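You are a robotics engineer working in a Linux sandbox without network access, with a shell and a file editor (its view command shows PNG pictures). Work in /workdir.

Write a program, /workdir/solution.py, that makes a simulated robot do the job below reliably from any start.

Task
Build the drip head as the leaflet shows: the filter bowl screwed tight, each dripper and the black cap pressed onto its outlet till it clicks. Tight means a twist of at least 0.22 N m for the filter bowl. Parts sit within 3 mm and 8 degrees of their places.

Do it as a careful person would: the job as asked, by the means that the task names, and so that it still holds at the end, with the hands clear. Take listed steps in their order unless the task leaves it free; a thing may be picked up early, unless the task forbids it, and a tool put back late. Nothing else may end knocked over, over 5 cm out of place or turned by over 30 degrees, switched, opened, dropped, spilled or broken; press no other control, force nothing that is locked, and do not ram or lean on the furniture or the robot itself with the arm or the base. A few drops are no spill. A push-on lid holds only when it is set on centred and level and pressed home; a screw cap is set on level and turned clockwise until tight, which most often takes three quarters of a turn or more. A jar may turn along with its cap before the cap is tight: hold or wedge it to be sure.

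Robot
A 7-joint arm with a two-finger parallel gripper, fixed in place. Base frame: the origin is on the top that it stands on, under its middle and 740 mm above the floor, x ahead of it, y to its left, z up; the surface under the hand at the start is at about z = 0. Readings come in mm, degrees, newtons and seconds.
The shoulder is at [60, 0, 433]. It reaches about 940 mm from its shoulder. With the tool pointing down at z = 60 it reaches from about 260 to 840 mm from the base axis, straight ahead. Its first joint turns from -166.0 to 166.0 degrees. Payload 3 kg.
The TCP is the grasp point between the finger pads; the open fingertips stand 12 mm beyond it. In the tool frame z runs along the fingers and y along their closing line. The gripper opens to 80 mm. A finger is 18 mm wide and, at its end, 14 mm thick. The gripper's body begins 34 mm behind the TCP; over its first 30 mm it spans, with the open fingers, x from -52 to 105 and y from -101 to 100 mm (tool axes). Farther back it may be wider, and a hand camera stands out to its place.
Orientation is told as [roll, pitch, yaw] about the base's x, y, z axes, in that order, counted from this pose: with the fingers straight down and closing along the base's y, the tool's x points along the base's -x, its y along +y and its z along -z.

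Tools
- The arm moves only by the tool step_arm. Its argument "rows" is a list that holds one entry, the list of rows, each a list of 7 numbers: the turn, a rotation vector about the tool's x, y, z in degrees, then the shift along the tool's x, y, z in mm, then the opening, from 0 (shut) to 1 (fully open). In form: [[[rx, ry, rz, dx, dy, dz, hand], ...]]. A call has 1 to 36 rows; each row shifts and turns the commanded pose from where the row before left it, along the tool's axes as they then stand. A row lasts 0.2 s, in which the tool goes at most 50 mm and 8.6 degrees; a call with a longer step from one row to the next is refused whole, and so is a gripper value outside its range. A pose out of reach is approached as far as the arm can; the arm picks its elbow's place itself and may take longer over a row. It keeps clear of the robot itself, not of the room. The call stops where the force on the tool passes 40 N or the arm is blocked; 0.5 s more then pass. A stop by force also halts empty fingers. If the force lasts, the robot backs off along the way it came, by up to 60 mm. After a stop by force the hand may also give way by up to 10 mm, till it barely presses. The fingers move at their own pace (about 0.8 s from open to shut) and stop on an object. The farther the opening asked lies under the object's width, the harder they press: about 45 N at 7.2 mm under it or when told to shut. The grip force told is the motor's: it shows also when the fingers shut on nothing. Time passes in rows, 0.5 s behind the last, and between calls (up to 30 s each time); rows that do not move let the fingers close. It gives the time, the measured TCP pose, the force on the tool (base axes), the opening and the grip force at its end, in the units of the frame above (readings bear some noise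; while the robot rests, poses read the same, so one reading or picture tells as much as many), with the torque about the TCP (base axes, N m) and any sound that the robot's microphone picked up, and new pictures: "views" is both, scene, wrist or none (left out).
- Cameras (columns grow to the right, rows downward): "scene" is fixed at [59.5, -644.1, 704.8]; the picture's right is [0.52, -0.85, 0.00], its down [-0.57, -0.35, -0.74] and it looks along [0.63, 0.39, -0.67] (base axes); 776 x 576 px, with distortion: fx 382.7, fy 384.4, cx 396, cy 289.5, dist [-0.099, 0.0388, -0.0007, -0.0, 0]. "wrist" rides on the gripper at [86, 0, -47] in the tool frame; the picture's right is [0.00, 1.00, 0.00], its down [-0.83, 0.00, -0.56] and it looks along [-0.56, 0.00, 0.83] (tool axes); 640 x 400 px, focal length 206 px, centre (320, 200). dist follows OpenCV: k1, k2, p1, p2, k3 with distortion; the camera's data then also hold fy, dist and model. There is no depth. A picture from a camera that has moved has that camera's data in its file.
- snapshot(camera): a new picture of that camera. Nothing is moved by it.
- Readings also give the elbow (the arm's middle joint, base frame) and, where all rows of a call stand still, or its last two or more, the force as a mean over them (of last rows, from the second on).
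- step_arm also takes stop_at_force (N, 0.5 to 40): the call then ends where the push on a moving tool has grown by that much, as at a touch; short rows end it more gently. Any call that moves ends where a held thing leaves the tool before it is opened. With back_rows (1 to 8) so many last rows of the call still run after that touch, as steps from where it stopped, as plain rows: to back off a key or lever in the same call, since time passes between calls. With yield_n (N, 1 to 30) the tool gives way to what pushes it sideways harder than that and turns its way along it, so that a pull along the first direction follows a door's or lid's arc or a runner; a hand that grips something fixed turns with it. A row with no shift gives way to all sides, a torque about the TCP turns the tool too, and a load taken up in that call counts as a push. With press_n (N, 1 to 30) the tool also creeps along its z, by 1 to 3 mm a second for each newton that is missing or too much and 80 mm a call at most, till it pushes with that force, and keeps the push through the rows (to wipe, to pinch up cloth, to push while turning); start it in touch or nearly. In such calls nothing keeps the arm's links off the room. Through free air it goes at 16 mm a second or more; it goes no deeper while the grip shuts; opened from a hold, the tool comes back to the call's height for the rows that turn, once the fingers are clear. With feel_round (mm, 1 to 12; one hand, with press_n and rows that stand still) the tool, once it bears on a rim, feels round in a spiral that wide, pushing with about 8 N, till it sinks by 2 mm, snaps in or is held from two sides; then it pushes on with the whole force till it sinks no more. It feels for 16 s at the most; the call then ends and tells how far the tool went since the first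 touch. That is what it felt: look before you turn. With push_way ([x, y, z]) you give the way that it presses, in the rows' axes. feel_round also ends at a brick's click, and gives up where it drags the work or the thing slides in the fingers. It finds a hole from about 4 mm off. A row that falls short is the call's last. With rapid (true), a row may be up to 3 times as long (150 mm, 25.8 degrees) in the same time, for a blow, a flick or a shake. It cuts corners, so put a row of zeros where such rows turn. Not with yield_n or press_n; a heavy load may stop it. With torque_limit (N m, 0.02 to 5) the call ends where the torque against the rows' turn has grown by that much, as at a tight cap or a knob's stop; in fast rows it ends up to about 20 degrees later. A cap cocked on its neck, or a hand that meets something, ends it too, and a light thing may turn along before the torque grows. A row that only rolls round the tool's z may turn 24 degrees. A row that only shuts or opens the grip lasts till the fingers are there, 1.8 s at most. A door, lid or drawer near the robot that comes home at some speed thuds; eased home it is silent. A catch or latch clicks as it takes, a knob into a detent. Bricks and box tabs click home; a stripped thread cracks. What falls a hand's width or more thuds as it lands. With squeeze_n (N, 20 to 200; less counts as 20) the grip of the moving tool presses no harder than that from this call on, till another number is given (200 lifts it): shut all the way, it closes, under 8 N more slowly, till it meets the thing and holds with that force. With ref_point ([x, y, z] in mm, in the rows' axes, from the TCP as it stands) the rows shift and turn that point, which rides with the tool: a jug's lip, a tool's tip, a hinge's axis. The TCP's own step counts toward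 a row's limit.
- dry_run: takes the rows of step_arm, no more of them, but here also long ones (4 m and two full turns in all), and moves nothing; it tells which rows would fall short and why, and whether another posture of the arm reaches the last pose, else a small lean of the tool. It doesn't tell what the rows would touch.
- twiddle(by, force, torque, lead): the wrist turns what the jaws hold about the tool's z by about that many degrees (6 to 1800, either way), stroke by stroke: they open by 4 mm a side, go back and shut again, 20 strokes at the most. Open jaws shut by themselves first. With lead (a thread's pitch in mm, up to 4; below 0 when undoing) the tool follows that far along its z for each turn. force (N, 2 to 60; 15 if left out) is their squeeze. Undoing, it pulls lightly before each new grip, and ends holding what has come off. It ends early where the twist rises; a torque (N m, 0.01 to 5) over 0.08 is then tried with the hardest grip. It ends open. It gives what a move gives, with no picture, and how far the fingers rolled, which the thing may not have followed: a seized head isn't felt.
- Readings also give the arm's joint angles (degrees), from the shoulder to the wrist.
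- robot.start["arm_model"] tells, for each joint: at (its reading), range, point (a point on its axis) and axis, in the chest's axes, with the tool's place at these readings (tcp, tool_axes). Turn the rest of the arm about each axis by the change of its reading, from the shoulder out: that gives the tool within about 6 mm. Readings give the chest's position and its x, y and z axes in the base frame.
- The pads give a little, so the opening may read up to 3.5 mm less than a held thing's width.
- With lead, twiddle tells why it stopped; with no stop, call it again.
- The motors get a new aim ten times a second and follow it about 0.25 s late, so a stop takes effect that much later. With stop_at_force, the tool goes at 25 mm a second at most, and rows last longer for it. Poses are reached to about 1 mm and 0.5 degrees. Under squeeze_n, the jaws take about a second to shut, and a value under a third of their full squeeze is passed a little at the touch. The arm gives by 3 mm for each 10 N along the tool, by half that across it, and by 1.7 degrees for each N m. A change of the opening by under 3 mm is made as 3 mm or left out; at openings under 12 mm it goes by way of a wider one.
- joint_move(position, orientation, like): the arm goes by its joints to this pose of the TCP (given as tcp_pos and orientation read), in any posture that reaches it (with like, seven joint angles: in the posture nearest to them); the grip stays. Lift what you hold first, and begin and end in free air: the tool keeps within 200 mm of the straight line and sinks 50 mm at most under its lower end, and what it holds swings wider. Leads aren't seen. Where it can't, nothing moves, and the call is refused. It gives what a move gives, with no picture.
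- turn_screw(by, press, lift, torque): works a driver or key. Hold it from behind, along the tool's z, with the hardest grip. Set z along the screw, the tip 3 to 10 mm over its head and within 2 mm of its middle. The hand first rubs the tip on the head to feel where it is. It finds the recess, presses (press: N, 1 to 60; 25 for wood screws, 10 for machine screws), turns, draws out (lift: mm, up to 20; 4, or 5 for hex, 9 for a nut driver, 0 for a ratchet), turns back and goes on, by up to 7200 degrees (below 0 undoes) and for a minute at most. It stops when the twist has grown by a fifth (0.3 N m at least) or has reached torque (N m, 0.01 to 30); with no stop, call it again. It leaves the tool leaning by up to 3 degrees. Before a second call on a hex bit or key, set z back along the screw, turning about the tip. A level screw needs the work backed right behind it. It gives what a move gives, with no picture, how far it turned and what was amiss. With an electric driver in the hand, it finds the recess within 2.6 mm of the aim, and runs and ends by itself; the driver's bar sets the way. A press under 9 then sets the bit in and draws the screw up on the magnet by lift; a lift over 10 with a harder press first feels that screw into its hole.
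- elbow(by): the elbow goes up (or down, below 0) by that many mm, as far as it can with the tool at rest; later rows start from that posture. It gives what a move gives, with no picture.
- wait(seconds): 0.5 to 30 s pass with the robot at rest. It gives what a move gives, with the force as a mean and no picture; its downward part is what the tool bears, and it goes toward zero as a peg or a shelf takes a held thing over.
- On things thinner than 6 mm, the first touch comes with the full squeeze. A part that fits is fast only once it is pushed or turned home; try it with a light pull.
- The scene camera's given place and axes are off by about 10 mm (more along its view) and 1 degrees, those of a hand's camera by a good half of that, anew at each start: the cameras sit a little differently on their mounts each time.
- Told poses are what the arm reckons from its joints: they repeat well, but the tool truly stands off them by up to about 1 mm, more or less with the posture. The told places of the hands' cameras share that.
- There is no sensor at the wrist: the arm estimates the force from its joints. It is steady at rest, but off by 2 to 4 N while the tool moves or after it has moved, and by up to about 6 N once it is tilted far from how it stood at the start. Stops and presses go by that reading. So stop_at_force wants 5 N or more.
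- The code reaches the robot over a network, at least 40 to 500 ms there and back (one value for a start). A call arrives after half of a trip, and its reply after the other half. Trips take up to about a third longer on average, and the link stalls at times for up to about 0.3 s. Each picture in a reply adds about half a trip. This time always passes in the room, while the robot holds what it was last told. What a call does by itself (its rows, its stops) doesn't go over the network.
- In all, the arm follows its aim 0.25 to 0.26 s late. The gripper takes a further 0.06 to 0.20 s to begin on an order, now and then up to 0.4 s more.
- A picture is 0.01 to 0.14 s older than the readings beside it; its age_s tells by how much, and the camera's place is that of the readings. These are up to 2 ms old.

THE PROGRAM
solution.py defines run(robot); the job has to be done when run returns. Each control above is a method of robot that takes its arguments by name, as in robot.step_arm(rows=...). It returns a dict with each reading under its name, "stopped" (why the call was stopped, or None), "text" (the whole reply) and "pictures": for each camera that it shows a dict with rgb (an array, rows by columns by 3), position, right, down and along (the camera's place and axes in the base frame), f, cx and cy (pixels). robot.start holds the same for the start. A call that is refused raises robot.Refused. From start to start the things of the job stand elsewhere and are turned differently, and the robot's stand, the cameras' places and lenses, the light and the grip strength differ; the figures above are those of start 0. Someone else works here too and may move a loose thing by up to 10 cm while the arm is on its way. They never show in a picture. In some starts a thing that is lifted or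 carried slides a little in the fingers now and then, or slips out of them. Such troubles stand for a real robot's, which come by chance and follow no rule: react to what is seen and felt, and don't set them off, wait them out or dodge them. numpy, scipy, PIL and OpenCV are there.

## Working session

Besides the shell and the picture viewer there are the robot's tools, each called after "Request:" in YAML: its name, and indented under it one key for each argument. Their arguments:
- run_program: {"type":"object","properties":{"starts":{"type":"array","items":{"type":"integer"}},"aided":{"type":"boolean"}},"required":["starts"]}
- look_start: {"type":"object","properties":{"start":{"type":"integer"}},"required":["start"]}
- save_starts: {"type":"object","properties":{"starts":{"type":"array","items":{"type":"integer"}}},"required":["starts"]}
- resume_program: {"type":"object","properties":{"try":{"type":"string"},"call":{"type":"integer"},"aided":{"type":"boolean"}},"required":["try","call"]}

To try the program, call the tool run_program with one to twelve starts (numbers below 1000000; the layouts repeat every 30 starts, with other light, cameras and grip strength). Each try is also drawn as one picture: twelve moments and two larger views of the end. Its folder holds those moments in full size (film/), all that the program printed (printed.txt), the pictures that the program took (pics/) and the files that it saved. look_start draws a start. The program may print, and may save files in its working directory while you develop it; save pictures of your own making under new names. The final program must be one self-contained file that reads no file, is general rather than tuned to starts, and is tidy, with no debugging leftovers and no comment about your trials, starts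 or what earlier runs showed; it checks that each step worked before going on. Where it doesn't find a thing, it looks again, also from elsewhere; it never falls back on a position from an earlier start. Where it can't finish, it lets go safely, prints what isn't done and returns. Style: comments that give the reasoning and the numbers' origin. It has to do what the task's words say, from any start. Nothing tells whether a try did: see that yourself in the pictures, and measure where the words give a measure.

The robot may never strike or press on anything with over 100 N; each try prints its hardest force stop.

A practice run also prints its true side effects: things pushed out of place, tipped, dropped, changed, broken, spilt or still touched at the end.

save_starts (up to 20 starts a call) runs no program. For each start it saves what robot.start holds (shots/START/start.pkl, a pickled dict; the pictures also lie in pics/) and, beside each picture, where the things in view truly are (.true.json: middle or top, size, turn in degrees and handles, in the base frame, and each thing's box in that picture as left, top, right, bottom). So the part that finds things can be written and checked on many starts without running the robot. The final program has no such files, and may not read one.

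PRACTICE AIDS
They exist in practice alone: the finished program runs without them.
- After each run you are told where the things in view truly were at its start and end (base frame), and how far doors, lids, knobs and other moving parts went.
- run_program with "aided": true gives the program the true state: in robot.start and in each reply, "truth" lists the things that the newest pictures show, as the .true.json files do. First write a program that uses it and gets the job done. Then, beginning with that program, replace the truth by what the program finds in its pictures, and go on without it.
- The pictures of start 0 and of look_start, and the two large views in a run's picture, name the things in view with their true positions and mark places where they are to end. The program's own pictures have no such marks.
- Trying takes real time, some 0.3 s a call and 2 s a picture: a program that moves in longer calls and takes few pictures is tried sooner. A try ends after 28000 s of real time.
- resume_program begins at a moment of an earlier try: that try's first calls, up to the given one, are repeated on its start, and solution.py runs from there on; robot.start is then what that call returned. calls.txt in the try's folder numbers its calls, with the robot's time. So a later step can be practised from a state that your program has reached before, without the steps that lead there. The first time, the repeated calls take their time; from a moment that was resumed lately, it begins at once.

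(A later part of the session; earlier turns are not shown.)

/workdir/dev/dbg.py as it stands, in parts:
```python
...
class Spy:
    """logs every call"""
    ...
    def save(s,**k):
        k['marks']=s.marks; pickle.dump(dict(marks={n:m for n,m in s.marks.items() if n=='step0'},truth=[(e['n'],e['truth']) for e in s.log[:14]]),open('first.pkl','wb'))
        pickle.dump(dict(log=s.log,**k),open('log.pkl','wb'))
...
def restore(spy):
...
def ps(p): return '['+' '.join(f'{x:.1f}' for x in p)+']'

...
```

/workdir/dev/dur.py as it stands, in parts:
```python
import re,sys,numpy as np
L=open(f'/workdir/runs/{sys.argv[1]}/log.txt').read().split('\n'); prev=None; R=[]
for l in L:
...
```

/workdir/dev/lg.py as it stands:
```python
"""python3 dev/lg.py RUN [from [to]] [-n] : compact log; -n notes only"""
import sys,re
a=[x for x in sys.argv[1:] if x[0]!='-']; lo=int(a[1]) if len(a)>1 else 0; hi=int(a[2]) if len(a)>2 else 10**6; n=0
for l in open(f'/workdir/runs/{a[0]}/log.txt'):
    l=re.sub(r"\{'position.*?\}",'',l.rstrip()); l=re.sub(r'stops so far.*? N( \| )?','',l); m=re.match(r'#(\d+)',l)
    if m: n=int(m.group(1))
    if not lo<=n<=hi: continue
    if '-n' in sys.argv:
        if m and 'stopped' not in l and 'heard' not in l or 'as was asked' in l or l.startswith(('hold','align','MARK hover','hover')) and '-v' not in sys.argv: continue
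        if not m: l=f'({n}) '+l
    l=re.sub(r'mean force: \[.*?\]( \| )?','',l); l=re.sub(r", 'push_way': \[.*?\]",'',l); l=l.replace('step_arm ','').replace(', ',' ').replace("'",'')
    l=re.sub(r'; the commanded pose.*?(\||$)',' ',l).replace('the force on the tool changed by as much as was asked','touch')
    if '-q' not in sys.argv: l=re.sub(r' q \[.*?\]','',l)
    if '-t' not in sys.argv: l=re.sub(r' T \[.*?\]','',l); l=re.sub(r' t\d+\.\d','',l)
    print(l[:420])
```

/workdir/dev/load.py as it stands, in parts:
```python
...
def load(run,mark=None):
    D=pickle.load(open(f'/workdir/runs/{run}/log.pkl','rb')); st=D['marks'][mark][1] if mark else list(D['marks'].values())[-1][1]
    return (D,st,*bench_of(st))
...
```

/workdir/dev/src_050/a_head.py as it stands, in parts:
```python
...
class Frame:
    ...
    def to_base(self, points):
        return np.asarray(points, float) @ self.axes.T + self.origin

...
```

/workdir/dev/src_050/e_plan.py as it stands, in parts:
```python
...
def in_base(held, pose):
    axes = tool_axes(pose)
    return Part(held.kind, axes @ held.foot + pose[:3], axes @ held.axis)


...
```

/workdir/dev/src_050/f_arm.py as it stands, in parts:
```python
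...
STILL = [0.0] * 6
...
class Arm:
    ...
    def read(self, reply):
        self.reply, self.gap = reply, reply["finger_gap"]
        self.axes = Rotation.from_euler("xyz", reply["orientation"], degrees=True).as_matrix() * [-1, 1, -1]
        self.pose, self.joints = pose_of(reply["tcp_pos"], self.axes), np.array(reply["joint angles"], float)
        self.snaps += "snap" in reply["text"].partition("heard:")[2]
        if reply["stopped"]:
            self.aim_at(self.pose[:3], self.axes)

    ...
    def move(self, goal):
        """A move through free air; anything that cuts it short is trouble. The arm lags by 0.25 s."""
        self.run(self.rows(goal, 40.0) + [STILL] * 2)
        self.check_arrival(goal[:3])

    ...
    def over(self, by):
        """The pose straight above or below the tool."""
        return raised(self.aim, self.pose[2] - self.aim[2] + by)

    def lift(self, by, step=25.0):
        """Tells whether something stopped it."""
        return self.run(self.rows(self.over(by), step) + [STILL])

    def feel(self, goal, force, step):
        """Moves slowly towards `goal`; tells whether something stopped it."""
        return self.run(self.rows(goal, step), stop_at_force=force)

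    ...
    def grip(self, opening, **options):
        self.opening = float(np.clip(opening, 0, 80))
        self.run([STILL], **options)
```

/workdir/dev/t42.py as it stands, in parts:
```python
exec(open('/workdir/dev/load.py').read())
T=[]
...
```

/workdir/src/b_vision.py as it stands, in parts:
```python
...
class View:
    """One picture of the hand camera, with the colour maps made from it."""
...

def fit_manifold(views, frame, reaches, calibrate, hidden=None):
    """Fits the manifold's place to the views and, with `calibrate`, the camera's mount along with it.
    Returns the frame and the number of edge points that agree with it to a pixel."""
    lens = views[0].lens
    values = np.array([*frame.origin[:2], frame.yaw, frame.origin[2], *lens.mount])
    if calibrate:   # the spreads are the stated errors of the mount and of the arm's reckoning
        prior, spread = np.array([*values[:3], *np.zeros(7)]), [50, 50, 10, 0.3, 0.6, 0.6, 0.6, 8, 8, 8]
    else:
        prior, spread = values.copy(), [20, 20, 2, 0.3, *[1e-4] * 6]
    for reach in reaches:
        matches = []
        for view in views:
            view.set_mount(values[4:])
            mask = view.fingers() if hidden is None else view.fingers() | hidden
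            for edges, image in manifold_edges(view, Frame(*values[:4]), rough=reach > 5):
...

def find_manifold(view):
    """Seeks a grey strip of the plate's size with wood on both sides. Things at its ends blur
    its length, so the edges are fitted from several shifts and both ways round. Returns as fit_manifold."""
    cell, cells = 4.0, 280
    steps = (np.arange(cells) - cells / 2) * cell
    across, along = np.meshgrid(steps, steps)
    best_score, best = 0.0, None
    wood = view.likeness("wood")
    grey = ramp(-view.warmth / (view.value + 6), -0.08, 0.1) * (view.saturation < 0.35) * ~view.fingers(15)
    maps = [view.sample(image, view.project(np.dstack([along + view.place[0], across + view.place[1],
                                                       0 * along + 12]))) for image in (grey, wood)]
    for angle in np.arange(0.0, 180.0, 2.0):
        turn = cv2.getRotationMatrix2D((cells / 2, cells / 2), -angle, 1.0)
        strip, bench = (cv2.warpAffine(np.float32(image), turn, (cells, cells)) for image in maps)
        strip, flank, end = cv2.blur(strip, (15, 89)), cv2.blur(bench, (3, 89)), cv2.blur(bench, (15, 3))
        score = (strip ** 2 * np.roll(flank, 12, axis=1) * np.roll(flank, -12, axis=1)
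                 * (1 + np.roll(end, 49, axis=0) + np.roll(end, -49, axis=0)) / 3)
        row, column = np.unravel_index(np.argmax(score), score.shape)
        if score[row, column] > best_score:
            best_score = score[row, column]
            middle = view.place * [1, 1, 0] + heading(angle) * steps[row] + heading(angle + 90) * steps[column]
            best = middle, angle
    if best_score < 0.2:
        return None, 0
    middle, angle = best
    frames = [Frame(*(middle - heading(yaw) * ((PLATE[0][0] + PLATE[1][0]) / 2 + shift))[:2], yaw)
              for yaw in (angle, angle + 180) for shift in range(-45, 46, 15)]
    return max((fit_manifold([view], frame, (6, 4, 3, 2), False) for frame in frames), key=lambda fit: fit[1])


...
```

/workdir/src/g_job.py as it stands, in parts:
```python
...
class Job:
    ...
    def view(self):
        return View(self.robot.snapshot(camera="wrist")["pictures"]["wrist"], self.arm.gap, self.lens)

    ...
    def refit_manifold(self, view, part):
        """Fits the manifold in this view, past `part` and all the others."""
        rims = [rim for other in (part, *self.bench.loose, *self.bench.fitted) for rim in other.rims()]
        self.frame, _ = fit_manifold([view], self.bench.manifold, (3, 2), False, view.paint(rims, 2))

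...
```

View /workdir/dev/a.png

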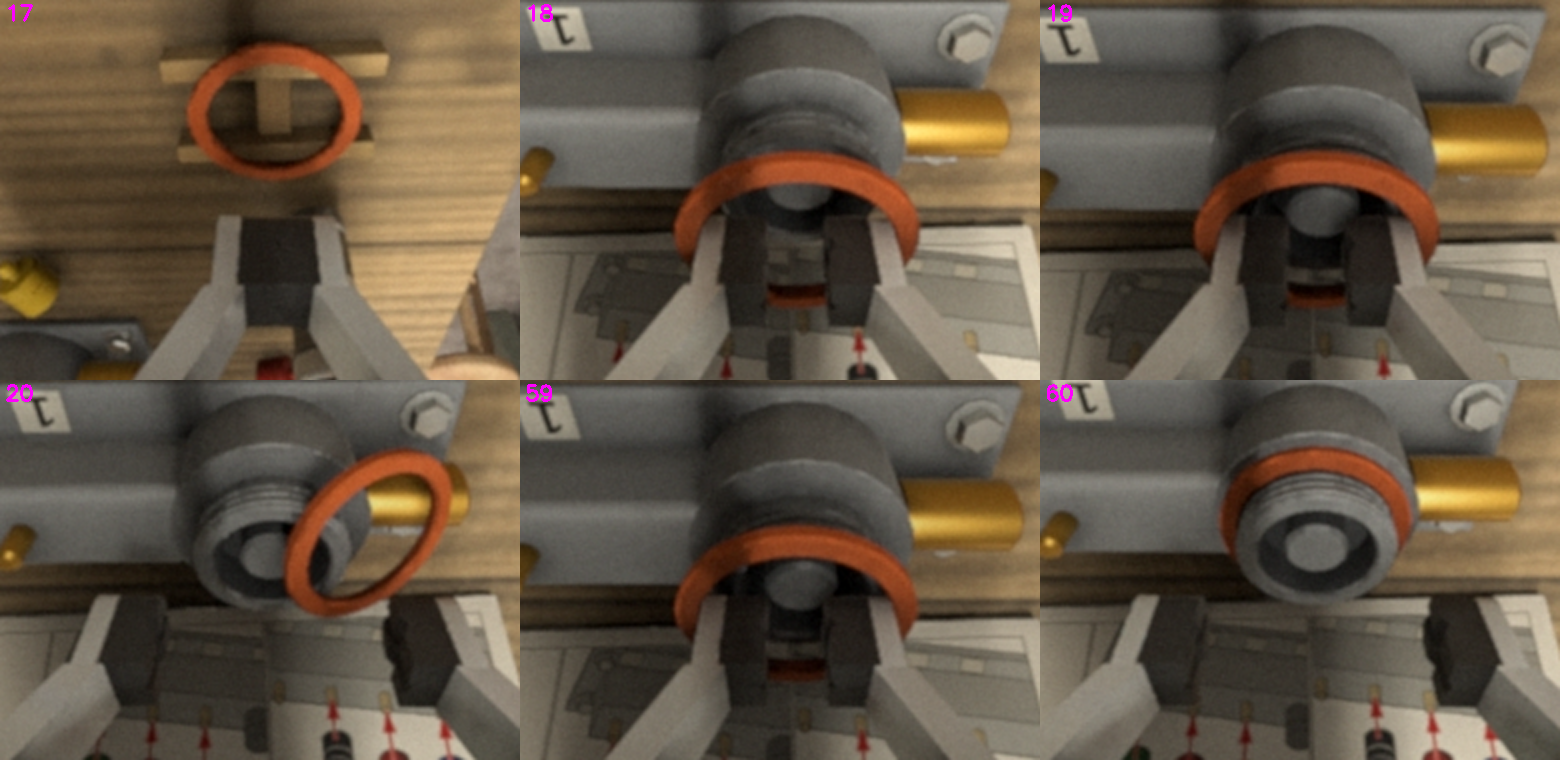

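```bash
cd /workdir; cat > dev/t54.py <<'EOF'
exec(open('/workdir/dev/load.py').read())
import re
src=open('/workdir/src/b_vision.py').read(); f=src[src.index('def fit_manifold'):src.index('def find_manifold')]
exec(f.replace('def fit_manifold','def fit_free').replace('[50, 50, 10, 0.3,','[50, 50, 10, 5,'))
done=set()
for d in sorted(glob.glob('/workdir/runs/04[5689]_start*')+glob.glob('/workdir/runs/05[1-9]_start*'))[::-1]:
    s=d.split('start')[1]
    if s in done: continue
    try: D,st,b,lens=load(d.split('/')[-1],'step0')
    except Exception: continue
    T=open(d+'/log.txt').read(); pr=re.findall(r'gasket proud (\S+) (\S+)',T); pr=[float(a) for a,m in pr if float(m)>.5]
    if not pr: continue
    done.add(s)
    V=[View(l['pic'],80.,lens) for l in D['log'] if l.get('pic')][1:11]
    m,a=fit_free(V,b.manifold,(2,1.5),True)
    print(d.split('/')[-1],'z',round(b.manifold.origin[2],1),'free',round(m.origin[2],1),'proud',pr[-1],re.findall(r'\nproud (\S+)',T)[:2],lens.mount.round(1),re.findall(r'outlet foot (\S+) 1',T))
EOF
OMP_NUM_THREADS=1 python3 dev/t54.py
```

```text
bash: 10493 Killed                     OMP_NUM_THREADS=1 python3 dev/t54.py
```

```bash
cd /workdir; free -m | head -2; ls -la /tmp/*.pkl runs/051_start83/log.pkl; sed -i 's/^    done.add(s)/    done.add(s); import gc; gc.collect()/; s/for l in D\[.log.\] if l.get(.pic.)\]\[1:11\]/for l in [l for l in D["log"] if l.get("pic")][1:11]]/' dev/t54.py; OMP_NUM_THREADS=1 python3 -u dev/t54.py | tr -d "'" | cut -c1-160
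```

```text
               total        used        free      shared  buff/cache   available
Mem:            3984         344        3684          13         159        3640
-rw-r--r-- 1 agent agent 663906306 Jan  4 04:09 /tmp/surv.pkl
-rw-r--r-- 1 agent agent 135912088 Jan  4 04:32 runs/051_start83/log.pkl
051_start94 z 0.0 free 0.0 proud 0.1 [-0.1, 0.1] [-0.1  0.4 -0.   5.9 -1.2  1.6] [35.2, 34.0, 34.2, 35.5, 35.3, 35.1]
051_start93 z 0.0 free 0.1 proud 0.0 [-0.2, -0.2] [-0.1  0.3  0.1 -0.7 -0.2  0.4] [36.4, 34.2, 34.0, 33.7, 34.1, 35.1]
051_start92 z -0.2 free -0.4 proud -0.3 [-0.4, -0.3] [-0.  -0.5 -0.1 -0.6  0.4 -0.9] [34.9, 35.1, 35.1, 35.0, 34.9, 36.5]
051_start91 z -0.1 free -0.2 proud -0.6 [-0.6, -0.4] [-0.2  0.5 -0.  -2.   1.1 -1.5] [35.6, 34.9, 35.3, 35.2, 35.0, 37.1]
051_start90 z -0.3 free -0.5 proud -0.3 [-0.4, -0.2] [ 0.4 -0.1  0.4  7.   3.9 -2.1] [35.9, 35.7, 35.6, 35.1, 35.0, 36.1]
051_start89 z -0.2 free -0.4 proud -0.2 [-0.4, -0.4] [-0.   0.3  0.1 -6.7  4.   1. ] [33.3, 34.2, 34.7, 33.8, 32.9, 35.2]
051_start88 z -0.2 free -0.4 proud -0.7 [-0.7, -0.4] [-0.4  0.4 -0.1 -2.   6.3  3.5] [34.8, 35.2, 35.4, 35.2, 37.2, 36.6]
051_start87 z -0.2 free -0.3 proud -0.5 [-0.6, -0.3] [-0.1  0.1 -0.  -6.4 -2.2  5.1] [34.8, 35.1, 35.4, 35.5, 35.5, 36.5]
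051_start86 z 0.3 free 0.5 proud 0.0 [0.2, 0.2] [-0.2 -0.3 -0.   5.6 -7.3  2.1] [35.3, 35.8, 35.7, 36.0, 35.8, 36.5]
051_start85 z -0.1 free -0.2 proud -0.2 [-0.2, -0.3] [-0.1 -0.2 -0.6  4.6  1.2  0.5] [34.1, 33.6, 32.9, 34.2, 33.7, 37.7]
051_start84 z 0.4 free 0.7 proud 0.0 [-0.2, -0.1] [ 0.4  0.5  0.5 -1.5  0.7 -6.7] [35.6, 35.1, 35.9, 35.4, 35.4, 35.1]
051_start83 z 0.6 free 1.4 proud 1.7 [] [ 0.1 -0.3 -0.1 -3.3 -0.9 -2.8] []
049_start56 z -0.1 free -0.3 proud -0.1 [-0.2, -0.0] [ -0.   -0.1   0.2  -2.6   1.6 -21. ] [33.5, 35.4, 33.8, 34.5, 33.7, 36.0]
049_start49 z -0.2 free -0.3 proud -0.4 [-0.4, -0.3] [-0.   0.2 -0.4 -1.6  2.7 -0.9] [35.4, 35.5, 35.9, 36.9, 34.3, 35.1]
049_start46 z -0.2 free -0.3 proud -0.1 [-0.5, 6.7] [ 0.6  0.   0.4  3.2 -2.8  0.4] [34.9, 34.4, 34.7, 37.0, 36.6, 35.5]
049_start41 z -0.0 free -0.0 proud -0.2 [-0.3, -0.2] [-0.6  0.  -0.2  1.1 -1.4  2.5] [34.5, 35.6, 34.6, 34.4, 33.3, 35.6]
049_start39 z -0.5 free -0.9 proud -0.5 [-0.8, -0.8] [-0.4 -0.3 -0.2  3.   2.4  4. ] [35.7, 34.7, 35.4, 34.8, 34.7, 36.5]
049_start37 z -0.4 free -0.7 proud -0.9 [-0.9, -0.7] [-0.5  0.4  0.4 -5.   9.4 10.8] [35.2, 34.6]
049_start36 z 0.0 free 0.1 proud -0.2 [-0.4, 0.1] [ 0.2  0.4 -0.1  2.9  1.  -9. ] [36.2, 34.0, 35.9, 33.2, 35.2, 37.4]
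049_start35 z 0.1 free 0.1 proud 0.2 [0.3, 0.3] [-0.1  1.   0.7  1.7 -0.8  1.1] [35.5, 35.9, 35.4, 35.5, 34.7, 36.5]
049_start34 z -0.0 free -0.1 proud -0.3 [-0.3, -0.2] [ 0.3  0.4 -0.1  1.6 -6.6  9.7] [35.1, 33.5, 34.1, 34.3, 34.4, 34.5]
049_start32 z 0.1 free 0.1 proud 0.2 [0.3, 0.2] [ 0.  -0.6  0.2  1.6  2.9 -0.9] [35.2, 35.6, 33.6, 33.6, 34.4, 36.1]
049_start31 z -0.2 free -0.4 proud -0.3 [0.1, 0.2] [-0.4  0.3 -0.6  0.5 -1.7 -0.2] [35.5, 35.3, 35.5, 35.2, 34.2, 35.4]
049_start30 z -0.0 free -0.0 proud -0.2 [-0.1, 0.1] [-0.1 -0.1 -0.1 -2.8  3.4  2.5] [35.1, 35.3, 36.0, 33.4, 35.4, 37.6]
048_start58 z -0.1 free -0.1 proud -0.1 [0.0, -0.0] [0.2 0.7 0.3 4.4 0.8 4.2] [36.4, 34.8, 35.1, 35.2, 34.6, 35.4]
048_start54 z 0.0 free 0.0 proud 0.1 [-0.2, -0.1] [ 0.1 -0.3 -0.2 -2.  -0.4 -4.5] [35.0, 34.9, 35.5, 35.2, 35.3, 35.1]
048_start53 z -0.1 free -0.2 proud -0.4 [-0.5, -0.3] [  0.6   0.2  -0.1  -3.    5.5 -10.1] [33.5, 33.6, 34.3, 33.4, 34.4, 34.6]
048_start52 z 0.1 free 0.2 proud -0.3 [-0.0, -0.0] [ 0.9  0.1 -0.1 -0.5 -4.9 -1.1] [36.0, 34.2, 34.8, 34.0, 33.7, 34.8]
048_start51 z -0.3 free -0.5 proud -0.5 [-0.4, -0.3] [ 0.5  0.1  0.6 -3.3 -5.3 -4.8] []
048_start50 z -0.1 free -0.2 proud -0.4 [-0.1, -0.4] [ 0.1  0.7 -0.2  7.5 -3.3  1.3] [35.2, 35.2, 35.5, 35.5, 35.4, 35.8]
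048_start48 z 0.2 free 0.3 proud -0.5 [-0.4] [-0.1  0.2 -0.3 -1.8  1.7 -2.8] []
048_start47 z -0.0 free -0.0 proud -0.3 [-0.3, -0.0] [ -0.3   0.3  -0.   -1.2  -2.9 -11. ] [35.3, 35.5, 35.3, 36.1, 35.6, 37.6]
048_start45 z -0.1 free -0.2 proud -0.4 [-0.4, -0.4] [ 0.3  0.2  0.2 -2.7  8.6  5.3] [34.7, 37.9]
048_start44 z -0.2 free -0.4 proud -0.2 [-0.5, -0.2] [-0.1  0.6 -0.9 -3.7  1.9 -5.5] [36.0, 35.3, 35.6, 33.8, 34.2, 35.3]
048_start43 z 0.1 free 0.2 proud 0.0 [-0.1, -0.1] [ 0.  -0.3 -0.3  2.7  9.4  5. ] [35.6, 34.0, 35.5, 34.1, 34.7, 35.8]
048_start42 z -0.0 free -0.1 proud -0.3 [-0.1, -0.0] [-0.6  0.6 -0.6  3.2  2.2 -1.3] [36.6, 35.6]
046_start71 z -0.3 free -0.5 proud -0.6 [-0.1, -0.4] [ 0.4  0.  -0.3 -0.6  1.4  0.2] [35.1, 34.7, 35.0, 36.7, 35.9, 36.1]
046_start70 z -0.1 free -0.1 proud -0.3 [-0.4, -0.2] [-0.4  0.4 -0.2 -1.8 -4.6  6.2] [35.0, 35.4, 36.0, 35.4, 35.3, 35.7]
046_start69 z -0.4 free -0.7 proud -0.6 [-0.8, -0.7] [ 0.5 -0.3 -0.3 -2.  -0.8  1.9] [35.7, 33.6, 32.7, 33.9, 34.8, 33.4]
046_start68 z -0.3 free -0.5 proud -0.3 [-1.0, -1.3] [ 0.3 -0.2 -0.4 -0.1  3.3  6.8] [33.8, 34.9, 35.2, 32.1, 33.7, 33.2]
046_start67 z -0.2 free -0.4 proud -0.3 [-0.4, -0.1] [ 0.5 -0.  -0.5 -2.7  4.2 -8.1] [34.9, 34.0, 33.4, 35.0, 34.5, 37.0]
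046_start66 z -0.3 free -0.5 proud -0.4 [-0.4, -0.3] [-0.2  0.2  0.1  5.1  1.6 -0.4] [35.5, 32.9, 33.3, 33.9, 34.0, 33.5]
046_start65 z 0.2 free 0.3 proud -0.2 [0.0, 0.2] [ 0.2  0.2 -0.4  0.4  3.5  4.2] [34.3, 33.8, 34.6, 35.3]
046_start64 z -0.1 free -0.2 proud -0.4 [-0.2, -0.2] [ 0.6 -0.  -0.2 -3.2 -2.3  6.3] [35.1, 35.3, 35.1, 35.4, 34.6, 36.2]
046_start63 z -0.1 free -0.3 proud -0.4 [-0.3, -0.3] [-0.4 -0.3 -0.1 -4.2 -0.3 -8.8] [35.0, 35.0, 35.2, 35.4, 35.2, 35.5]
046_start62 z -0.2 free -0.3 proud -0.3 [-0.5, -0.1] [-0.1  0.3 -0.  -2.7  5.5  5.5] [35.6, 33.7, 32.0, 33.6, 33.9, 34.9]
046_start61 z -0.3 free -0.5 proud -0.4 [-0.2, -0.1] [ 0.1 -0.1 -0.1 -0.8  7.2  2.2] [35.2, 33.3, 35.2, 33.1, 32.9, 35.4]
046_start60 z -0.1 free -0.1 proud 0.2 [-0.0, -0.1] [-0.3 -0.2  0.2 -5.   4.  -3.9] [36.3, 35.5, 35.6, 34.8, 35.0, 35.2]
045_start59 z -0.1 free -0.2 proud -0.3 [-0.5, -0.6] [ 0.4  0.3  0.4 -4.5  1.8 -3.5] [36.2, 34.0, 36.1]
045_start57 z -0.2 free -0.3 proud -0.5 [-0.2, -0.3] [ 0.2  0.3  0.5  4.4  3.4 -5.7] [35.3, 33.4, 34.5, 33.6, 33.1, 35.0]
045_start55 z -0.3 free -0.5 proud 0.8 [-0.6, -0.6] [-0.1  0.2  0.4  3.8  0.5 -8.2] [36.5, 34.5, 34.4, 34.9, 35.9, 37.4]
045_start40 z -0.4 free -0.8 proud -0.6 [-0.4] [ 0.4  0.1  0.  -1.   3.4  0.9] []
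```

```bash
cd /workdir; rm /tmp/surv.pkl; cat dev/dbg.py; cat dev/res.py; cat dev/build.py; sed -n 56,66p runs/051_start83/calls.txt; sed -n 1,60p src/e_plan.py
```

```text
import pickle, time, traceback
NAMES={'filter screen':'screen','rubber gasket':'gasket','filter bowl':'bowl','blanking cap':'black','blue dripper':'blue','red dripper':'red','green dripper':'green','yellow dripper':'yellow'}
class Spy:
    """logs every call"""
    def __init__(s, robot):
        s.r=robot; s.start=robot.start; s.Refused=robot.Refused; s.n=0; s.marks={}; s.log=[]; s.f=open('log.txt','w'); s.last=robot.start; s.t0=time.process_time()
    def say(s,*a):
        print(*a,file=s.f,flush=True)
    def __getattr__(s,name):
        def call(**kw):
            s.n+=1
            o=getattr(s.r,name)(**kw)
            if name=='snapshot':
                s.log.append(dict(n=s.n,pic=o['pictures'][kw['camera']],cam=kw['camera'],truth=o.get('truth'),gap=s.last['finger_gap'],p=np.array(s.last['tcp_pos']),q=s.last['joint angles']))
                s.say(f'#{s.n} snap {len(s.log)-1}')
            elif name!='dry_run':
                s.last=o; k={a:b for a,b in kw.items() if a not in('rows','position','orientation','like')}
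                extra=[l for l in o['text'].split('\n') if not l.startswith(('clock','tcp_pos','orientation','ft_','finger_gap','grasp_f','joint','elbow','chest','truth'))]
                s.say(f'#{s.n} {name}',len(kw['rows'][0]) if 'rows' in kw else '',k or '',f"t{o['clock']}",o['tcp_pos'],o['orientation'],'F',o['ft_force'],'T',o['ft_torque'],'gap',o['finger_gap'],o['grasp_force'],'q',[round(x) for x in o['joint angles']],' | '.join(extra)[:400])
            return o
        return call
    def mark(s,job,name):
        s.marks[name]=(s.n,state(job)); s.say('MARK',name,'call',s.n)
    def save(s,**k):
        k['marks']=s.marks; pickle.dump(dict(marks={n:m for n,m in s.marks.items() if n=='step0'},truth=[(e['n'],e['truth']) for e in s.log[:14]]),open('first.pkl','wb'))
        pickle.dump(dict(log=s.log,**k),open('log.pkl','wb'))
def fmt(p):
    return f"{p.kind}({p.middle[0]:.1f},{p.middle[1]:.1f},{p.middle[2]:.1f}|{'up' if p.upright else 'down' if p.axis[2]<-.5 else round(bearing(p.axis))} m{p.match:.2f} c{p.clarity:.2f})"
def state(job):
    b=job.bench; fr=lambda f:(*f.origin[:2],f.yaw,f.origin[2]); pt=lambda p:(p.kind,p.foot,p.axis,p.match,p.clarity)
    return dict(mount=job.lens.mount,gains=job.lens.gains,manifold=fr(b.manifold),leaflets=[fr(l) for l in b.leaflets],loose=[pt(p) for p in b.loose],fitted=[pt(p) for p in b.fitted],outline=b.outline,cells=b.cells.astype('f4'),tally=np.int8(b.tally),order=job.order,pose=job.arm.pose,
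        held=None if job.held is None else pt(job.held),rails=[(r.middle,r.axes,r.half) for r in b.rails],opening=job.arm.opening,reply={k:v for k,v in job.arm.reply.items() if k not in('pictures','truth','arm_model')})
def restore(spy):
    import base64,zlib
    n,st=pickle.loads(zlib.decompress(base64.b64decode(STATE))); spy.n=n
    if 'tcp_pos' not in spy.start: spy.start=spy.last=st['reply']
    job=Job(spy)
    job.lens.mount=st['mount']; job.lens.gains=st['gains']
    b=job.bench=Bench(Frame(*st['manifold']),[Frame(*l) for l in st['leaflets']]); b.loose=[Part(*p) for p in st['loose']]; b.fitted=[Part(*p) for p in st['fitted']]
    b.outline=st['outline']; b.tally=np.int16(st.get('tally',np.zeros((2,len(b.LEVELS),*b.cells.shape[:2])))); b.cells=st['cells'].astype(float) if 'tally' in st else b.cells; b.carve([]); b.rails=[Solid(*r) for r in st['rails']]
    job.frame=b.manifold; job.order=st["order"]; job.held=st['held'] and Part(*st['held']); job.arm.opening=st['opening']
    return job
def ps(p): return '['+' '.join(f'{x:.1f}' for x in p)+']'

def bring(job,spy,kind,seat):
    shifts=0
    for i in range(5):
        part=job.locate(kind); mv=plan_move(job.bench,job.arm.pose,part,seat,shifts)
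        spy.say('PLAN',fmt(part),ps(mv.grasp),mv.gap,ps(mv.put),round(mv.cost),mv.mounts)
        job.pick(part,mv)
        if mv.mounts: return mv
        shifts+=mv.put[4]==mv.grasp[4]
        job.put(mv.put)
def tell(job,spy,word):
    o=spy.snapshot(camera='wrist'); print([(t['centre'],t['tilt'],t['yaw']) for t in o['truth'] if word in t['name']],ps(job.arm.pose),job.arm.force,job.arm.reply['ft_torque'])
def run(robot):
    spy=Spy(robot); job=restore(spy)
    try:
        steps = [("gasket", (0, 0, DECK)), ("screen", (0, 0, DECK)), ("bowl", (0, 0, DECK + 4))]+[(kind, (x, 0, DECK)) for kind, x in zip(job.order, OUTLETS)]
        for kind, seat in steps[len(job.bench.fitted):][:NSTEPS]:
            spy.mark(job, "step%d" % len(job.bench.fitted)); job.fit(kind, np.array(seat, float))
        print('DONE')
    except Trouble as t: print('FAIL',t)
    except Exception: print(traceback.format_exc()[-500:])
    print('calls',spy.n,'clock',spy.last['clock'],'cpu',round(time.process_time()-spy.t0))
    spy.save()
"""python3 dev/build.py [extra.py ...]  -> solution.py (src/*.py plus optional throw-away tail)"""
import sys,glob
src=''.join(open(f).read() for f in sorted(glob.glob('/workdir/src/*.py')))
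open('/workdir/solution.py','w').write(src+''.join('\n\n'+open(f).read() for f in sys.argv[1:]))
56 81.6 s step_arm
57 81.6 s snapshot
58 82.9 s step_arm
59 84.1 s step_arm
60 85.1 s step_arm
61 86.0 s step_arm
62 87.2 s step_arm
63 88.1 s joint_move
64 95.2 s step_arm
65 97.1 s step_arm
66 98.3 s step_arm


# ---------------------------------------------------------------------------------------------- planning

SPREAD = 17.0       # the opening that is asked of the jaws inside the gasket


def width(kind):
    """The opening at which the jaws hold a part. The soft gasket is held from inside, on the backs of the
    fingers: that keeps it round and centres it on the tool."""
    return 13.0 if kind == "gasket" else 2 * SHAPES[kind][1 if kind == "bowl" else 0][0]


def girth(kind):
    return 2 * SHAPES[kind][0][0]


def loose_opening(kind, margin=10.0):
    return max(width(kind) - margin, 0.0) if kind == "gasket" else width(kind) + margin


def lowest_tcp(tilt):
    """The height at which a tilted hand, by its fingertips, camera or clamp, comes to 1.5 mm off the bench."""
    t = np.radians(tilt)
    corners = np.array([(-9, FINGERTIP), (9, FINGERTIP), (-52, -45), (95, -48), (105, -62)])
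    return 1.5 + np.max([z * np.cos(t) - x * np.sin(t) for x, z in corners], axis=0)


def all_yaws(step=15.0):
    return np.arange(-180.0, 180.0, step)


def poses_at(point, yaws, tilts):
    turns = grid(yaws, tilts)
    return np.hstack([np.tile(point, (len(turns), 1)), turns])


def in_tool(part, pose):
    """The part in the frame of the tool that grips it there."""
    axes = tool_axes(pose)
    return Part(part.kind, (part.foot - pose[:3]) @ axes, part.axis @ axes)


def in_base(held, pose):
    axes = tool_axes(pose)
    return Part(held.kind, axes @ held.foot + pose[:3], axes @ held.axis)


def part_spheres(part):
    points = np.vstack(part.rims(10) + [part.middle + circle(part.axis, 10) * part.shape[0][0]])
    return np.column_stack([points, np.zeros(len(points))])


def effort(start, goals):
    """A rough measure of the way between poses, in mm."""
    change = abs(pose_change(start, goals))
    return np.linalg.norm(change[..., :3], axis=-1) + 2 * change[..., 3] + 2 * change[..., 4]


def penalty(room):
```

```bash
cd /workdir; cat dev/state.py; cat > dev/x1.py <<'EOF'
def run(robot):
    spy=Spy(robot); job=restore(spy); a=job.arm
    def tell(w):
        o=spy.snapshot(camera='wrist'); print(w,[(t['centre'],t['tilt']) for t in o['truth'] if 'gasket' in t['name']],ps(a.pose),a.reply['ft_force'],a.gap,a.reply['stopped'])
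    try:
        tell('hover'); job.refit_manifold(job.view(),in_base(job.held,a.pose))
        a.feel(a.over(-6),5.,1.); tell('touch')
        a.grip(3.); job.held=None; tell('rel')
        a.lift(8); tell('lift')
        a.grip(48.); tell('open')
        p=a.pose.copy(); p[:3]=job.frame.to_base([0,0,68.5]); a.move(p); tell('over')
        for z in (66,63,60,57,54):
            p[2]=z; a.feel(p,20.,.8); tell(z)
    except Exception: print(traceback.format_exc()[-500:])
    spy.save()
EOF
python3 dev/state.py 051_start83 hover_gasket_0; python3 dev/build.py dev/dbg.py dev/st.py dev/x1.py
```

```text
"""python3 dev/state.py RUN MARK -> dev/st.py (embedded state for resume)"""
import sys,pickle,base64,zlib
D=pickle.load(open(f'/workdir/runs/{sys.argv[1]}/log.pkl','rb'))
m=D['marks'][sys.argv[2]]
open('/workdir/dev/st.py','w').write('STATE=%r\n'%base64.b64encode(zlib.compress(pickle.dumps(m))))
print('call',m[0])
call 204
```

Request:
resume_program:
  try: "051_start83"
  call: 58
  aided: true

```text
start 83: the program ran to its end; ended at 97 s after 22 calls; force stops 0; side effects: dr gasket is still touched; picture: runs/052_start83/film.png
truly, at the start (base frame, mm): filter screen middle [702.0, -21.0, 31.0], turned -136.0 degrees; rubber gasket middle [775.0, -1.0, 12.0], turned 92.0 degrees; filter bowl middle [772.0, 360.0, 27.0], turned -11.0 degrees; blue dripper middle [735.0, 241.0, 10.0], turned 177.0 degrees; red dripper middle [563.0, -11.0, 10.0], turned 112.0 degrees; blanking cap middle [672.0, 304.0, 10.0], turned 19.0 degrees; yellow dripper middle [671.0, 116.0, 10.0], turned -157.0 degrees; red dripper middle [665.0, 343.0, 10.0], turned 6.0 degrees; green dripper middle [810.0, 132.0, 10.0], turned 16.0 degrees
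truly, at the end (base frame, mm): rubber gasket middle [572.0, 120.0, 48.0], turned 86.0 degrees; filter bowl middle [772.0, 360.0, 27.0], turned -11.0 degrees; blue dripper middle [735.0, 241.0, 10.0], turned 177.0 degrees; red dripper middle [563.0, -11.0, 10.0], turned 112.0 degrees; blanking cap middle [672.0, 304.0, 10.0], turned 19.0 degrees; yellow dripper middle [671.0, 116.0, 10.0], turned -157.0 degrees; red dripper middle [665.0, 343.0, 10.0], turned 6.0 degrees; green dripper middle [810.0, 132.0, 10.0], turned 16.0 degrees; leaflet middle [392.0, 225.0, 133.0], turned 95.0 degrees; ignition lead boot middle [162.0, 207.0, 7.0], turned 92.0 degrees; long axle sleeve middle [680.0, 555.0, 19.0], turned 92.0 degrees; ignition lead boot middle [159.0, 267.0, 7.0], turned 92.0 degrees
hover [([578.0, 135.0, 54.0], 0)] [577.3 135.2 65.1 -177.6 0.0] [1.8, -0.4, -0.1] 13.7 None
touch [([578.0, 135.0, 54.0], 0)] [577.3 135.3 64.2 -177.6 0.0] [1.3, -0.5, 0.5] 13.7 stopped in row 3: the force on the tool changed by as much as was asked; the commanded pose now lies on the row's line, as far along as the tool got
rel [([577.0, 130.0, 53.0], 0)] [577.4 135.4 64.2 -177.6 0.0] [1.5, -0.5, 0.3] 3.0 None
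lift [([577.0, 130.0, 61.0], 0)] [577.3 135.0 72.0 -177.6 0.0] [1.9, 0.0, 0.6] 3.0 None
open [([570.0, 123.0, 45.0], 36)] [577.3 135.0 71.9 -177.6 0.0] [1.9, 0.0, 0.7] 47.9 None
over [([570.0, 123.0, 45.0], 36)] [578.2 135.8 69.3 -177.6 0.0] [2.5, 0.1, 1.0] 47.9 None
66 [([570.0, 123.0, 45.0], 36)] [578.6 135.6 66.1 -177.6 0.0] [1.6, -0.3, 0.7] 47.9 None
63 [([570.0, 123.0, 45.0], 36)] [578.1 135.5 62.8 -177.6 0.0] [2.2, -0.2, 0.4] 47.9 None
60 [([570.0, 123.0, 45.0], 36)] [578.3 135.6 60.3 -177.6 0.0] [2.2, 0.2, 0.9] 47.9 None
57 [([570.0, 121.0, 47.0], 37)] [578.3 135.5 57.2 -177.6 0.0] [1.1, -0.3, 1.0] 47.9 None
54 [([572.0, 120.0, 48.0], 35)] [578.7 135.4 54.9 -177.6 0.0] [1.5, -0.1, 1.4] 47.9 None
```

```bash
cd /workdir; python3 dev/pics.py 052_start83 2 3 4 z; grep -n "gasket" src/e_plan.py | cut -c1-200; cat > dev/x1.py <<'EOF'
def run(robot):
    spy=Spy(robot); job=restore(spy); a=job.arm
    def tell(w):
        o=spy.snapshot(camera='wrist'); print(w,[(t['centre'],t['tilt']) for t in o['truth'] if 'gasket' in t['name']],ps(a.pose[:3]),a.reply['ft_force'],a.gap)
    try:
        a.feel(a.over(-6),5.,1.); tell('touch')
        a.grip(3.); job.held=None; tell('rel')
        a.run([STILL]*15); tell('wait')
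        a.lift(4); tell('lift')
        a.run([STILL]*15); tell('wait')
        a.grip(0.); tell('shut')
        a.grip(17.); tell('spread')
        a.grip(9.); tell('9')
    except Exception: print(traceback.format_exc()[-500:])
    spy.save()
EOF
python3 dev/build.py dev/dbg.py dev/st.py dev/x1.py
```

```text
5:SPREAD = 17.0       # the opening that is asked of the jaws inside the gasket
9:    """The opening at which the jaws hold a part. The soft gasket is held from inside, on the backs of the
11:    return 13.0 if kind == "gasket" else 2 * SHAPES[kind][1 if kind == "bowl" else 0][0]
19:    return max(width(kind) - margin, 0.0) if kind == "gasket" else width(kind) + margin
169:        gap = 0.0 if part.kind == "gasket" and not part.askew else span + margin
180:    34 mm behind the TCP, off the part. The gasket stands proud of the fingertips, so that the neck can take it."""
181:    return {"gasket": FINGERTIP + 1.2, "screen": 46.0, "bowl": 54.0}.get(kind, 16.0)
187:    grasps = poses_at([*part.middle[:2], height], all_yaws(), (0, 3, 6, 9) if part.kind == "gasket" else tilts)
197:    elif part.kind == "gasket":     # it is let go at the top of the neck
202:    leaning = abs(grasps[:, 4]) * (4.0 if part.kind == "gasket" else 0.4)   # its shallow grip bears little tilt
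255:    if abs(part.axis[2]) > 0.5 or part.kind == "gasket":
296:    """Grasps `out` from the gasket's middle, with the jaws closing along a spoke that rises by less than `slope`."""
305:    if part.kind == "gasket" and part.askew:
306:        groups = [(ring_grasps(part, GASKET_BORE + 2.5, 1.0), 0.0, 8.0), (ring_grasps(part, 0.0, 0.3), 20.0, girth("gasket"))]
319:    rises = (0,) if part.kind == "gasket" and not part.askew else (0, 3, 6)
```

Request:
resume_program:
  try: "051_start83"
  call: 58
  aided: true

```text
start 83: the program ran to its end; ended at 97 s after 16 calls; force stops 0; side effects: none; picture: runs/053_start83/film.png
truly, at the start (base frame, mm): filter screen middle [702.0, -21.0, 31.0], turned -136.0 degrees; rubber gasket middle [775.0, -1.0, 12.0], turned 92.0 degrees; filter bowl middle [772.0, 360.0, 27.0], turned -11.0 degrees; blue dripper middle [735.0, 241.0, 10.0], turned 177.0 degrees; red dripper middle [563.0, -11.0, 10.0], turned 112.0 degrees; blanking cap middle [672.0, 304.0, 10.0], turned 19.0 degrees; yellow dripper middle [671.0, 116.0, 10.0], turned -157.0 degrees; red dripper middle [665.0, 343.0, 10.0], turned 6.0 degrees; green dripper middle [810.0, 132.0, 10.0], turned 16.0 degrees
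truly, at the end (base frame, mm): rubber gasket middle [578.0, 135.0, 45.0], turned 95.0 degrees; filter bowl middle [772.0, 360.0, 27.0], turned -11.0 degrees; blue dripper middle [735.0, 241.0, 10.0], turned 177.0 degrees; red dripper middle [563.0, -11.0, 10.0], turned 112.0 degrees; blanking cap middle [672.0, 304.0, 10.0], turned 19.0 degrees; yellow dripper middle [671.0, 116.0, 10.0], turned -157.0 degrees; red dripper middle [665.0, 343.0, 10.0], turned 6.0 degrees; green dripper middle [810.0, 132.0, 10.0], turned 16.0 degrees; leaflet middle [392.0, 225.0, 133.0], turned 95.0 degrees; ignition lead boot middle [162.0, 207.0, 7.0], turned 92.0 degrees; long axle sleeve middle [680.0, 555.0, 19.0], turned 92.0 degrees; ignition lead boot middle [159.0, 267.0, 7.0], turned 92.0 degrees
touch [([578.0, 135.0, 54.0], 0)] [577.6 135.3 64.2] [1.7, -0.1, 0.2] 13.7
rel [([577.0, 130.0, 53.0], 0)] [577.6 135.3 64.2] [1.5, -0.3, 0.2] 3.0
wait [([578.0, 135.0, 45.0], 16)] [577.6 135.3 64.2] [1.6, -0.2, 0.2] 3.0
lift [([578.0, 135.0, 45.0], 16)] [577.4 135.3 67.4] [1.4, 0.1, -0.8] 3.0
wait [([578.0, 135.0, 45.0], 16)] [577.5 135.3 67.4] [1.3, 0.1, -0.9] 3.0
shut [([578.0, 135.0, 45.0], 16)] [577.4 135.3 67.8] [1.4, -1.1, -0.1] 0.0
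spread [([578.0, 135.0, 45.0], 15)] [577.4 135.2 67.9] [1.2, -1.6, -0.2] 16.7
9 [([578.0, 135.0, 45.0], 15)] [577.4 135.2 67.8] [1.3, -1.1, -0.5] 9.9
```

View /workdir/dev/a.png

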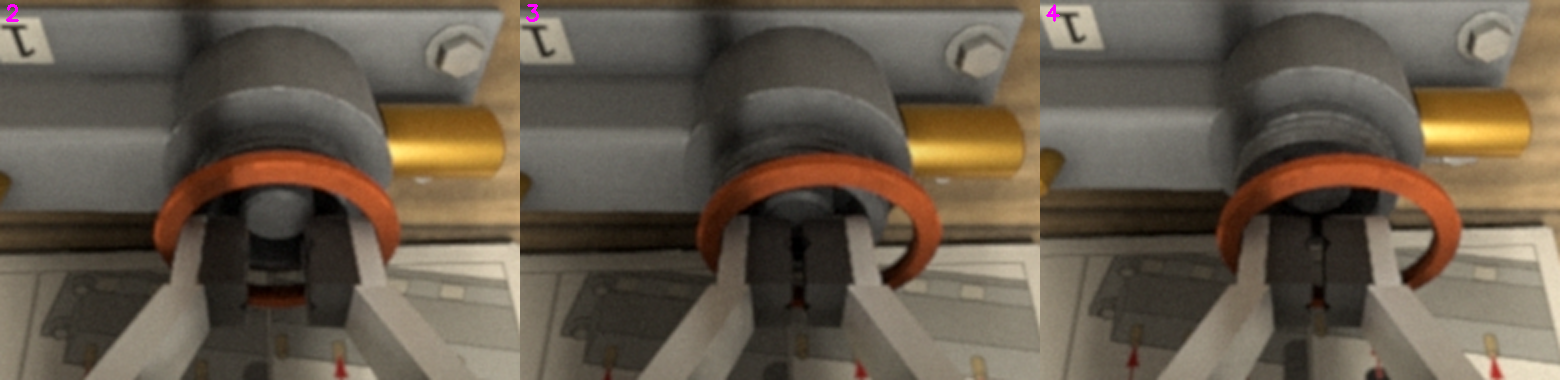

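```bash
cd /workdir; cat > dev/x1.py <<'EOF'
def run(robot):
    spy=Spy(robot); job=restore(spy); a=job.arm
    def tell(w):
        o=spy.snapshot(camera='wrist'); print(w,[(t['centre'],t['tilt']) for t in o['truth'] if 'gasket' in t['name']],ps(a.pose[:3]),a.reply['clock'],a.gap)
    try:
        a.feel(a.over(-6),5.,1.); tell('touch')
        a.grip(3.); job.held=None; tell('rel')
        a.grip(10.); tell('10')
        a.grip(3.); tell('3')
        a.grip(10.); tell('10')
        a.grip(3.); tell('3')
        a.lift(26); tell('lift')
    except Exception: print(traceback.format_exc()[-500:])
    spy.save()
EOF
python3 dev/build.py dev/dbg.py dev/st.py dev/x1.py
```

```text
(no output)
```

Request:
resume_program:
  try: "051_start83"
  call: 58
  aided: true

```text
start 83: the program ran to its end; ended at 91 s after 14 calls; force stops 0; side effects: none; picture: runs/054_start83/film.png
truly, at the start (base frame, mm): filter screen middle [702.0, -21.0, 31.0], turned -136.0 degrees; rubber gasket middle [775.0, -1.0, 12.0], turned 92.0 degrees; filter bowl middle [772.0, 360.0, 27.0], turned -11.0 degrees; blue dripper middle [735.0, 241.0, 10.0], turned 177.0 degrees; red dripper middle [563.0, -11.0, 10.0], turned 112.0 degrees; blanking cap middle [672.0, 304.0, 10.0], turned 19.0 degrees; yellow dripper middle [671.0, 116.0, 10.0], turned -157.0 degrees; red dripper middle [665.0, 343.0, 10.0], turned 6.0 degrees; green dripper middle [810.0, 132.0, 10.0], turned 16.0 degrees
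truly, at the end (base frame, mm): rubber gasket middle [577.0, 136.0, 49.0], turned 92.0 degrees; filter bowl middle [772.0, 360.0, 27.0], turned -11.0 degrees; blue dripper middle [735.0, 241.0, 10.0], turned 177.0 degrees; red dripper middle [563.0, -11.0, 10.0], turned 112.0 degrees; blanking cap middle [672.0, 304.0, 10.0], turned 19.0 degrees; yellow dripper middle [671.0, 116.0, 10.0], turned -157.0 degrees; red dripper middle [665.0, 343.0, 10.0], turned 6.0 degrees; green dripper middle [810.0, 132.0, 10.0], turned 16.0 degrees; leaflet middle [392.0, 225.0, 133.0], turned 95.0 degrees; ignition lead boot middle [162.0, 207.0, 7.0], turned 92.0 degrees; long axle sleeve middle [680.0, 555.0, 19.0], turned 92.0 degrees; ignition lead boot middle [159.0, 267.0, 7.0], turned 92.0 degrees
touch [([578.0, 135.0, 54.0], 0)] [577.6 135.3 64.2] 84.2 13.7
rel [([577.0, 130.0, 53.0], 0)] [577.6 135.3 64.2] 85.3 3.0
10 [([577.0, 136.0, 49.0], 7)] [577.6 135.3 64.2] 86.3 10.3
3 [([577.0, 136.0, 49.0], 7)] [577.6 135.3 64.1] 87.5 2.3
10 [([577.0, 136.0, 49.0], 7)] [577.5 135.4 64.2] 88.6 10.3
3 [([577.0, 136.0, 49.0], 7)] [577.6 135.4 64.1] 89.7 2.3
lift [([577.0, 136.0, 49.0], 7)] [577.1 135.3 89.5] 91.0 2.3
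```

```bash
cd /workdir; python3 dev/lg.py 051_start84 190 205 | cut -c1-200; echo; python3 dev/lg.py 051_start88 213 222 | cut -c1-200
```

```text
#190 14  [551.9 165.2 97.3] [-0.1 0.1 64.0] F [-0.6 0.6 0.1] gap 62.1 0.2
#191 3  [552.4 165.7 97.1] [-0.1 0.1 59.0] F [-0.7 0.9 -0.8] gap 62.1 0.0 
#192 1 {squeeze_n: 35.0} [552.1 166.0 97.1] [-0.1 0.2 58.9] F [-0.8 0.1 -0.7] gap 50.1 38.0 
#193 11 {torque_limit: 0.3} [552.0 166.0 97.0] [0.1 0.2 56.3] F [0.5 -0.7 0.5] gap 50.4 37.4 stopped in row 3: the torque grew by the amount asked 
stroke 2 True -0.75
#194 1  [552.1 166.0 96.9] [0.0 0.2 57.4] F [1.1 -0.4 -0.4] gap 62.3 0.1 
#195 2  [551.9 165.8 98.1] [0.0 0.2 64.8] F [-0.9 -0.8 -0.9] gap 62.3 0.2
#196 3  [552.6 164.9 97.9] [0.0 0.1 59.6] F [-0.2 0.3 0.2] gap 62.3 0.0 
#197 1 {squeeze_n: 35.0} [551.9 165.6 98.4] [0.0 0.2 59.5] F [-3.6 0.7 1.2] gap 50.1 37.8 
#198 32 {torque_limit: 0.42} [552.1 165.9 98.4] [-0.1 0.1 54.6] F [0.6 0.5 -1.7] gap 49.7 36.0 stopped in row 10: the torque grew by the amount asked 
stroke 4 True 0.32
#199 1  [552.2 165.9 98.4] [-0.1 0.1 54.6] F [1.5 -0.4 -2.5] gap 61.6 0.0 
#200 2  [552.1 165.1 98.2] [-0.2 0.2 63.7] F [0.1 -0.7 0.6] gap 61.6 0.0
#201 3  [552.4 165.6 98.1] [-0.1 0.1 58.9] F [0.1 -0.9 -0.4] gap 61.6 0.0 
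#202 1 {squeeze_n: 35.0} [552.0 165.8 98.3] [-0.2 0.1 58.8] F [-1.0 -1.1 0.1] gap 50.4 37.6 stopped in row 1: the force on the tool passed its limit at 40 N (the readings are from after the stop) 
#203 32 {torque_limit: 0.42} [551.8 165.6 98.3] [-0.5 0.1 58.0] F [-1.5 -1.9 -0.4] gap 50.4 37.4 stopped in row 4: the torque grew by the amount asked 
stroke 1 True -0.35
#204 1  [551.8 165.7 98.2] [-0.6 0.1 58.6] F [0.2 -1.5 -1.0] gap 62.3 0.1 
#205 4  [551.8 165.5 142.2] [-0.5 0.1 58.6] F [1.0 1.3 -1.1] gap 62.3 0.0 

#213 12  [551.8 -42.5 97.2] [0.0 0.0 100.2] F [1.3 0.0 1.9] gap 62.0 0.0
#214 3  [552.0 -42.4 97.1] [0.0 0.1 95.4] F [0.6 0.4 1.5] gap 62.0 0.0 
#215 1 {squeeze_n: 35.0} [552.3 -42.4 97.1] [-0.1 0.1 95.4] F [-1.7 0.3 2.2] gap 50.7 32.4 
#216 32 {torque_limit: 0.42} [552.4 -42.0 96.9] [-0.2 -0.1 89.8] F [0.4 1.8 1.8] gap 50.7 31.2 stopped in row 9: the torque grew by the amount asked 
stroke 5 True -0.3
#217 1  [552.3 -42.1 96.8] [-0.2 -0.1 90.3] F [0.8 1.2 2.1] gap 61.7 0.0 
#218 2  [552.0 -42.9 97.9] [-0.3 0.0 100.3] F [0.6 -0.7 2.2] gap 61.7 0.1
#219 3  [552.1 -43.1 97.9] [-0.3 0.0 95.7] F [1.5 -1.1 3.5] gap 61.7 0.0 
#220 1 {squeeze_n: 35.0} [552.3 -43.0 98.0] [-0.1 0.0 95.6] F [1.3 -1.4 3.6] gap 50.5 19.6 stopped in row 1: the force on the tool passed its limit at 40 N (the readings are from after the stop) 
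#221 32 {torque_limit: 0.42} [552.3 -42.9 98.0] [-0.1 0.0 95.2] F [1.4 -1.2 4.1] gap 50.5 31.3 stopped in row 4: the torque grew by the amount asked 
stroke 0 True -0.07
#222 1  [552.3 -42.9 97.9] [-0.1 0.0 95.7] F [1.6 -1.5 3.4] gap 61.5 0.1 
```

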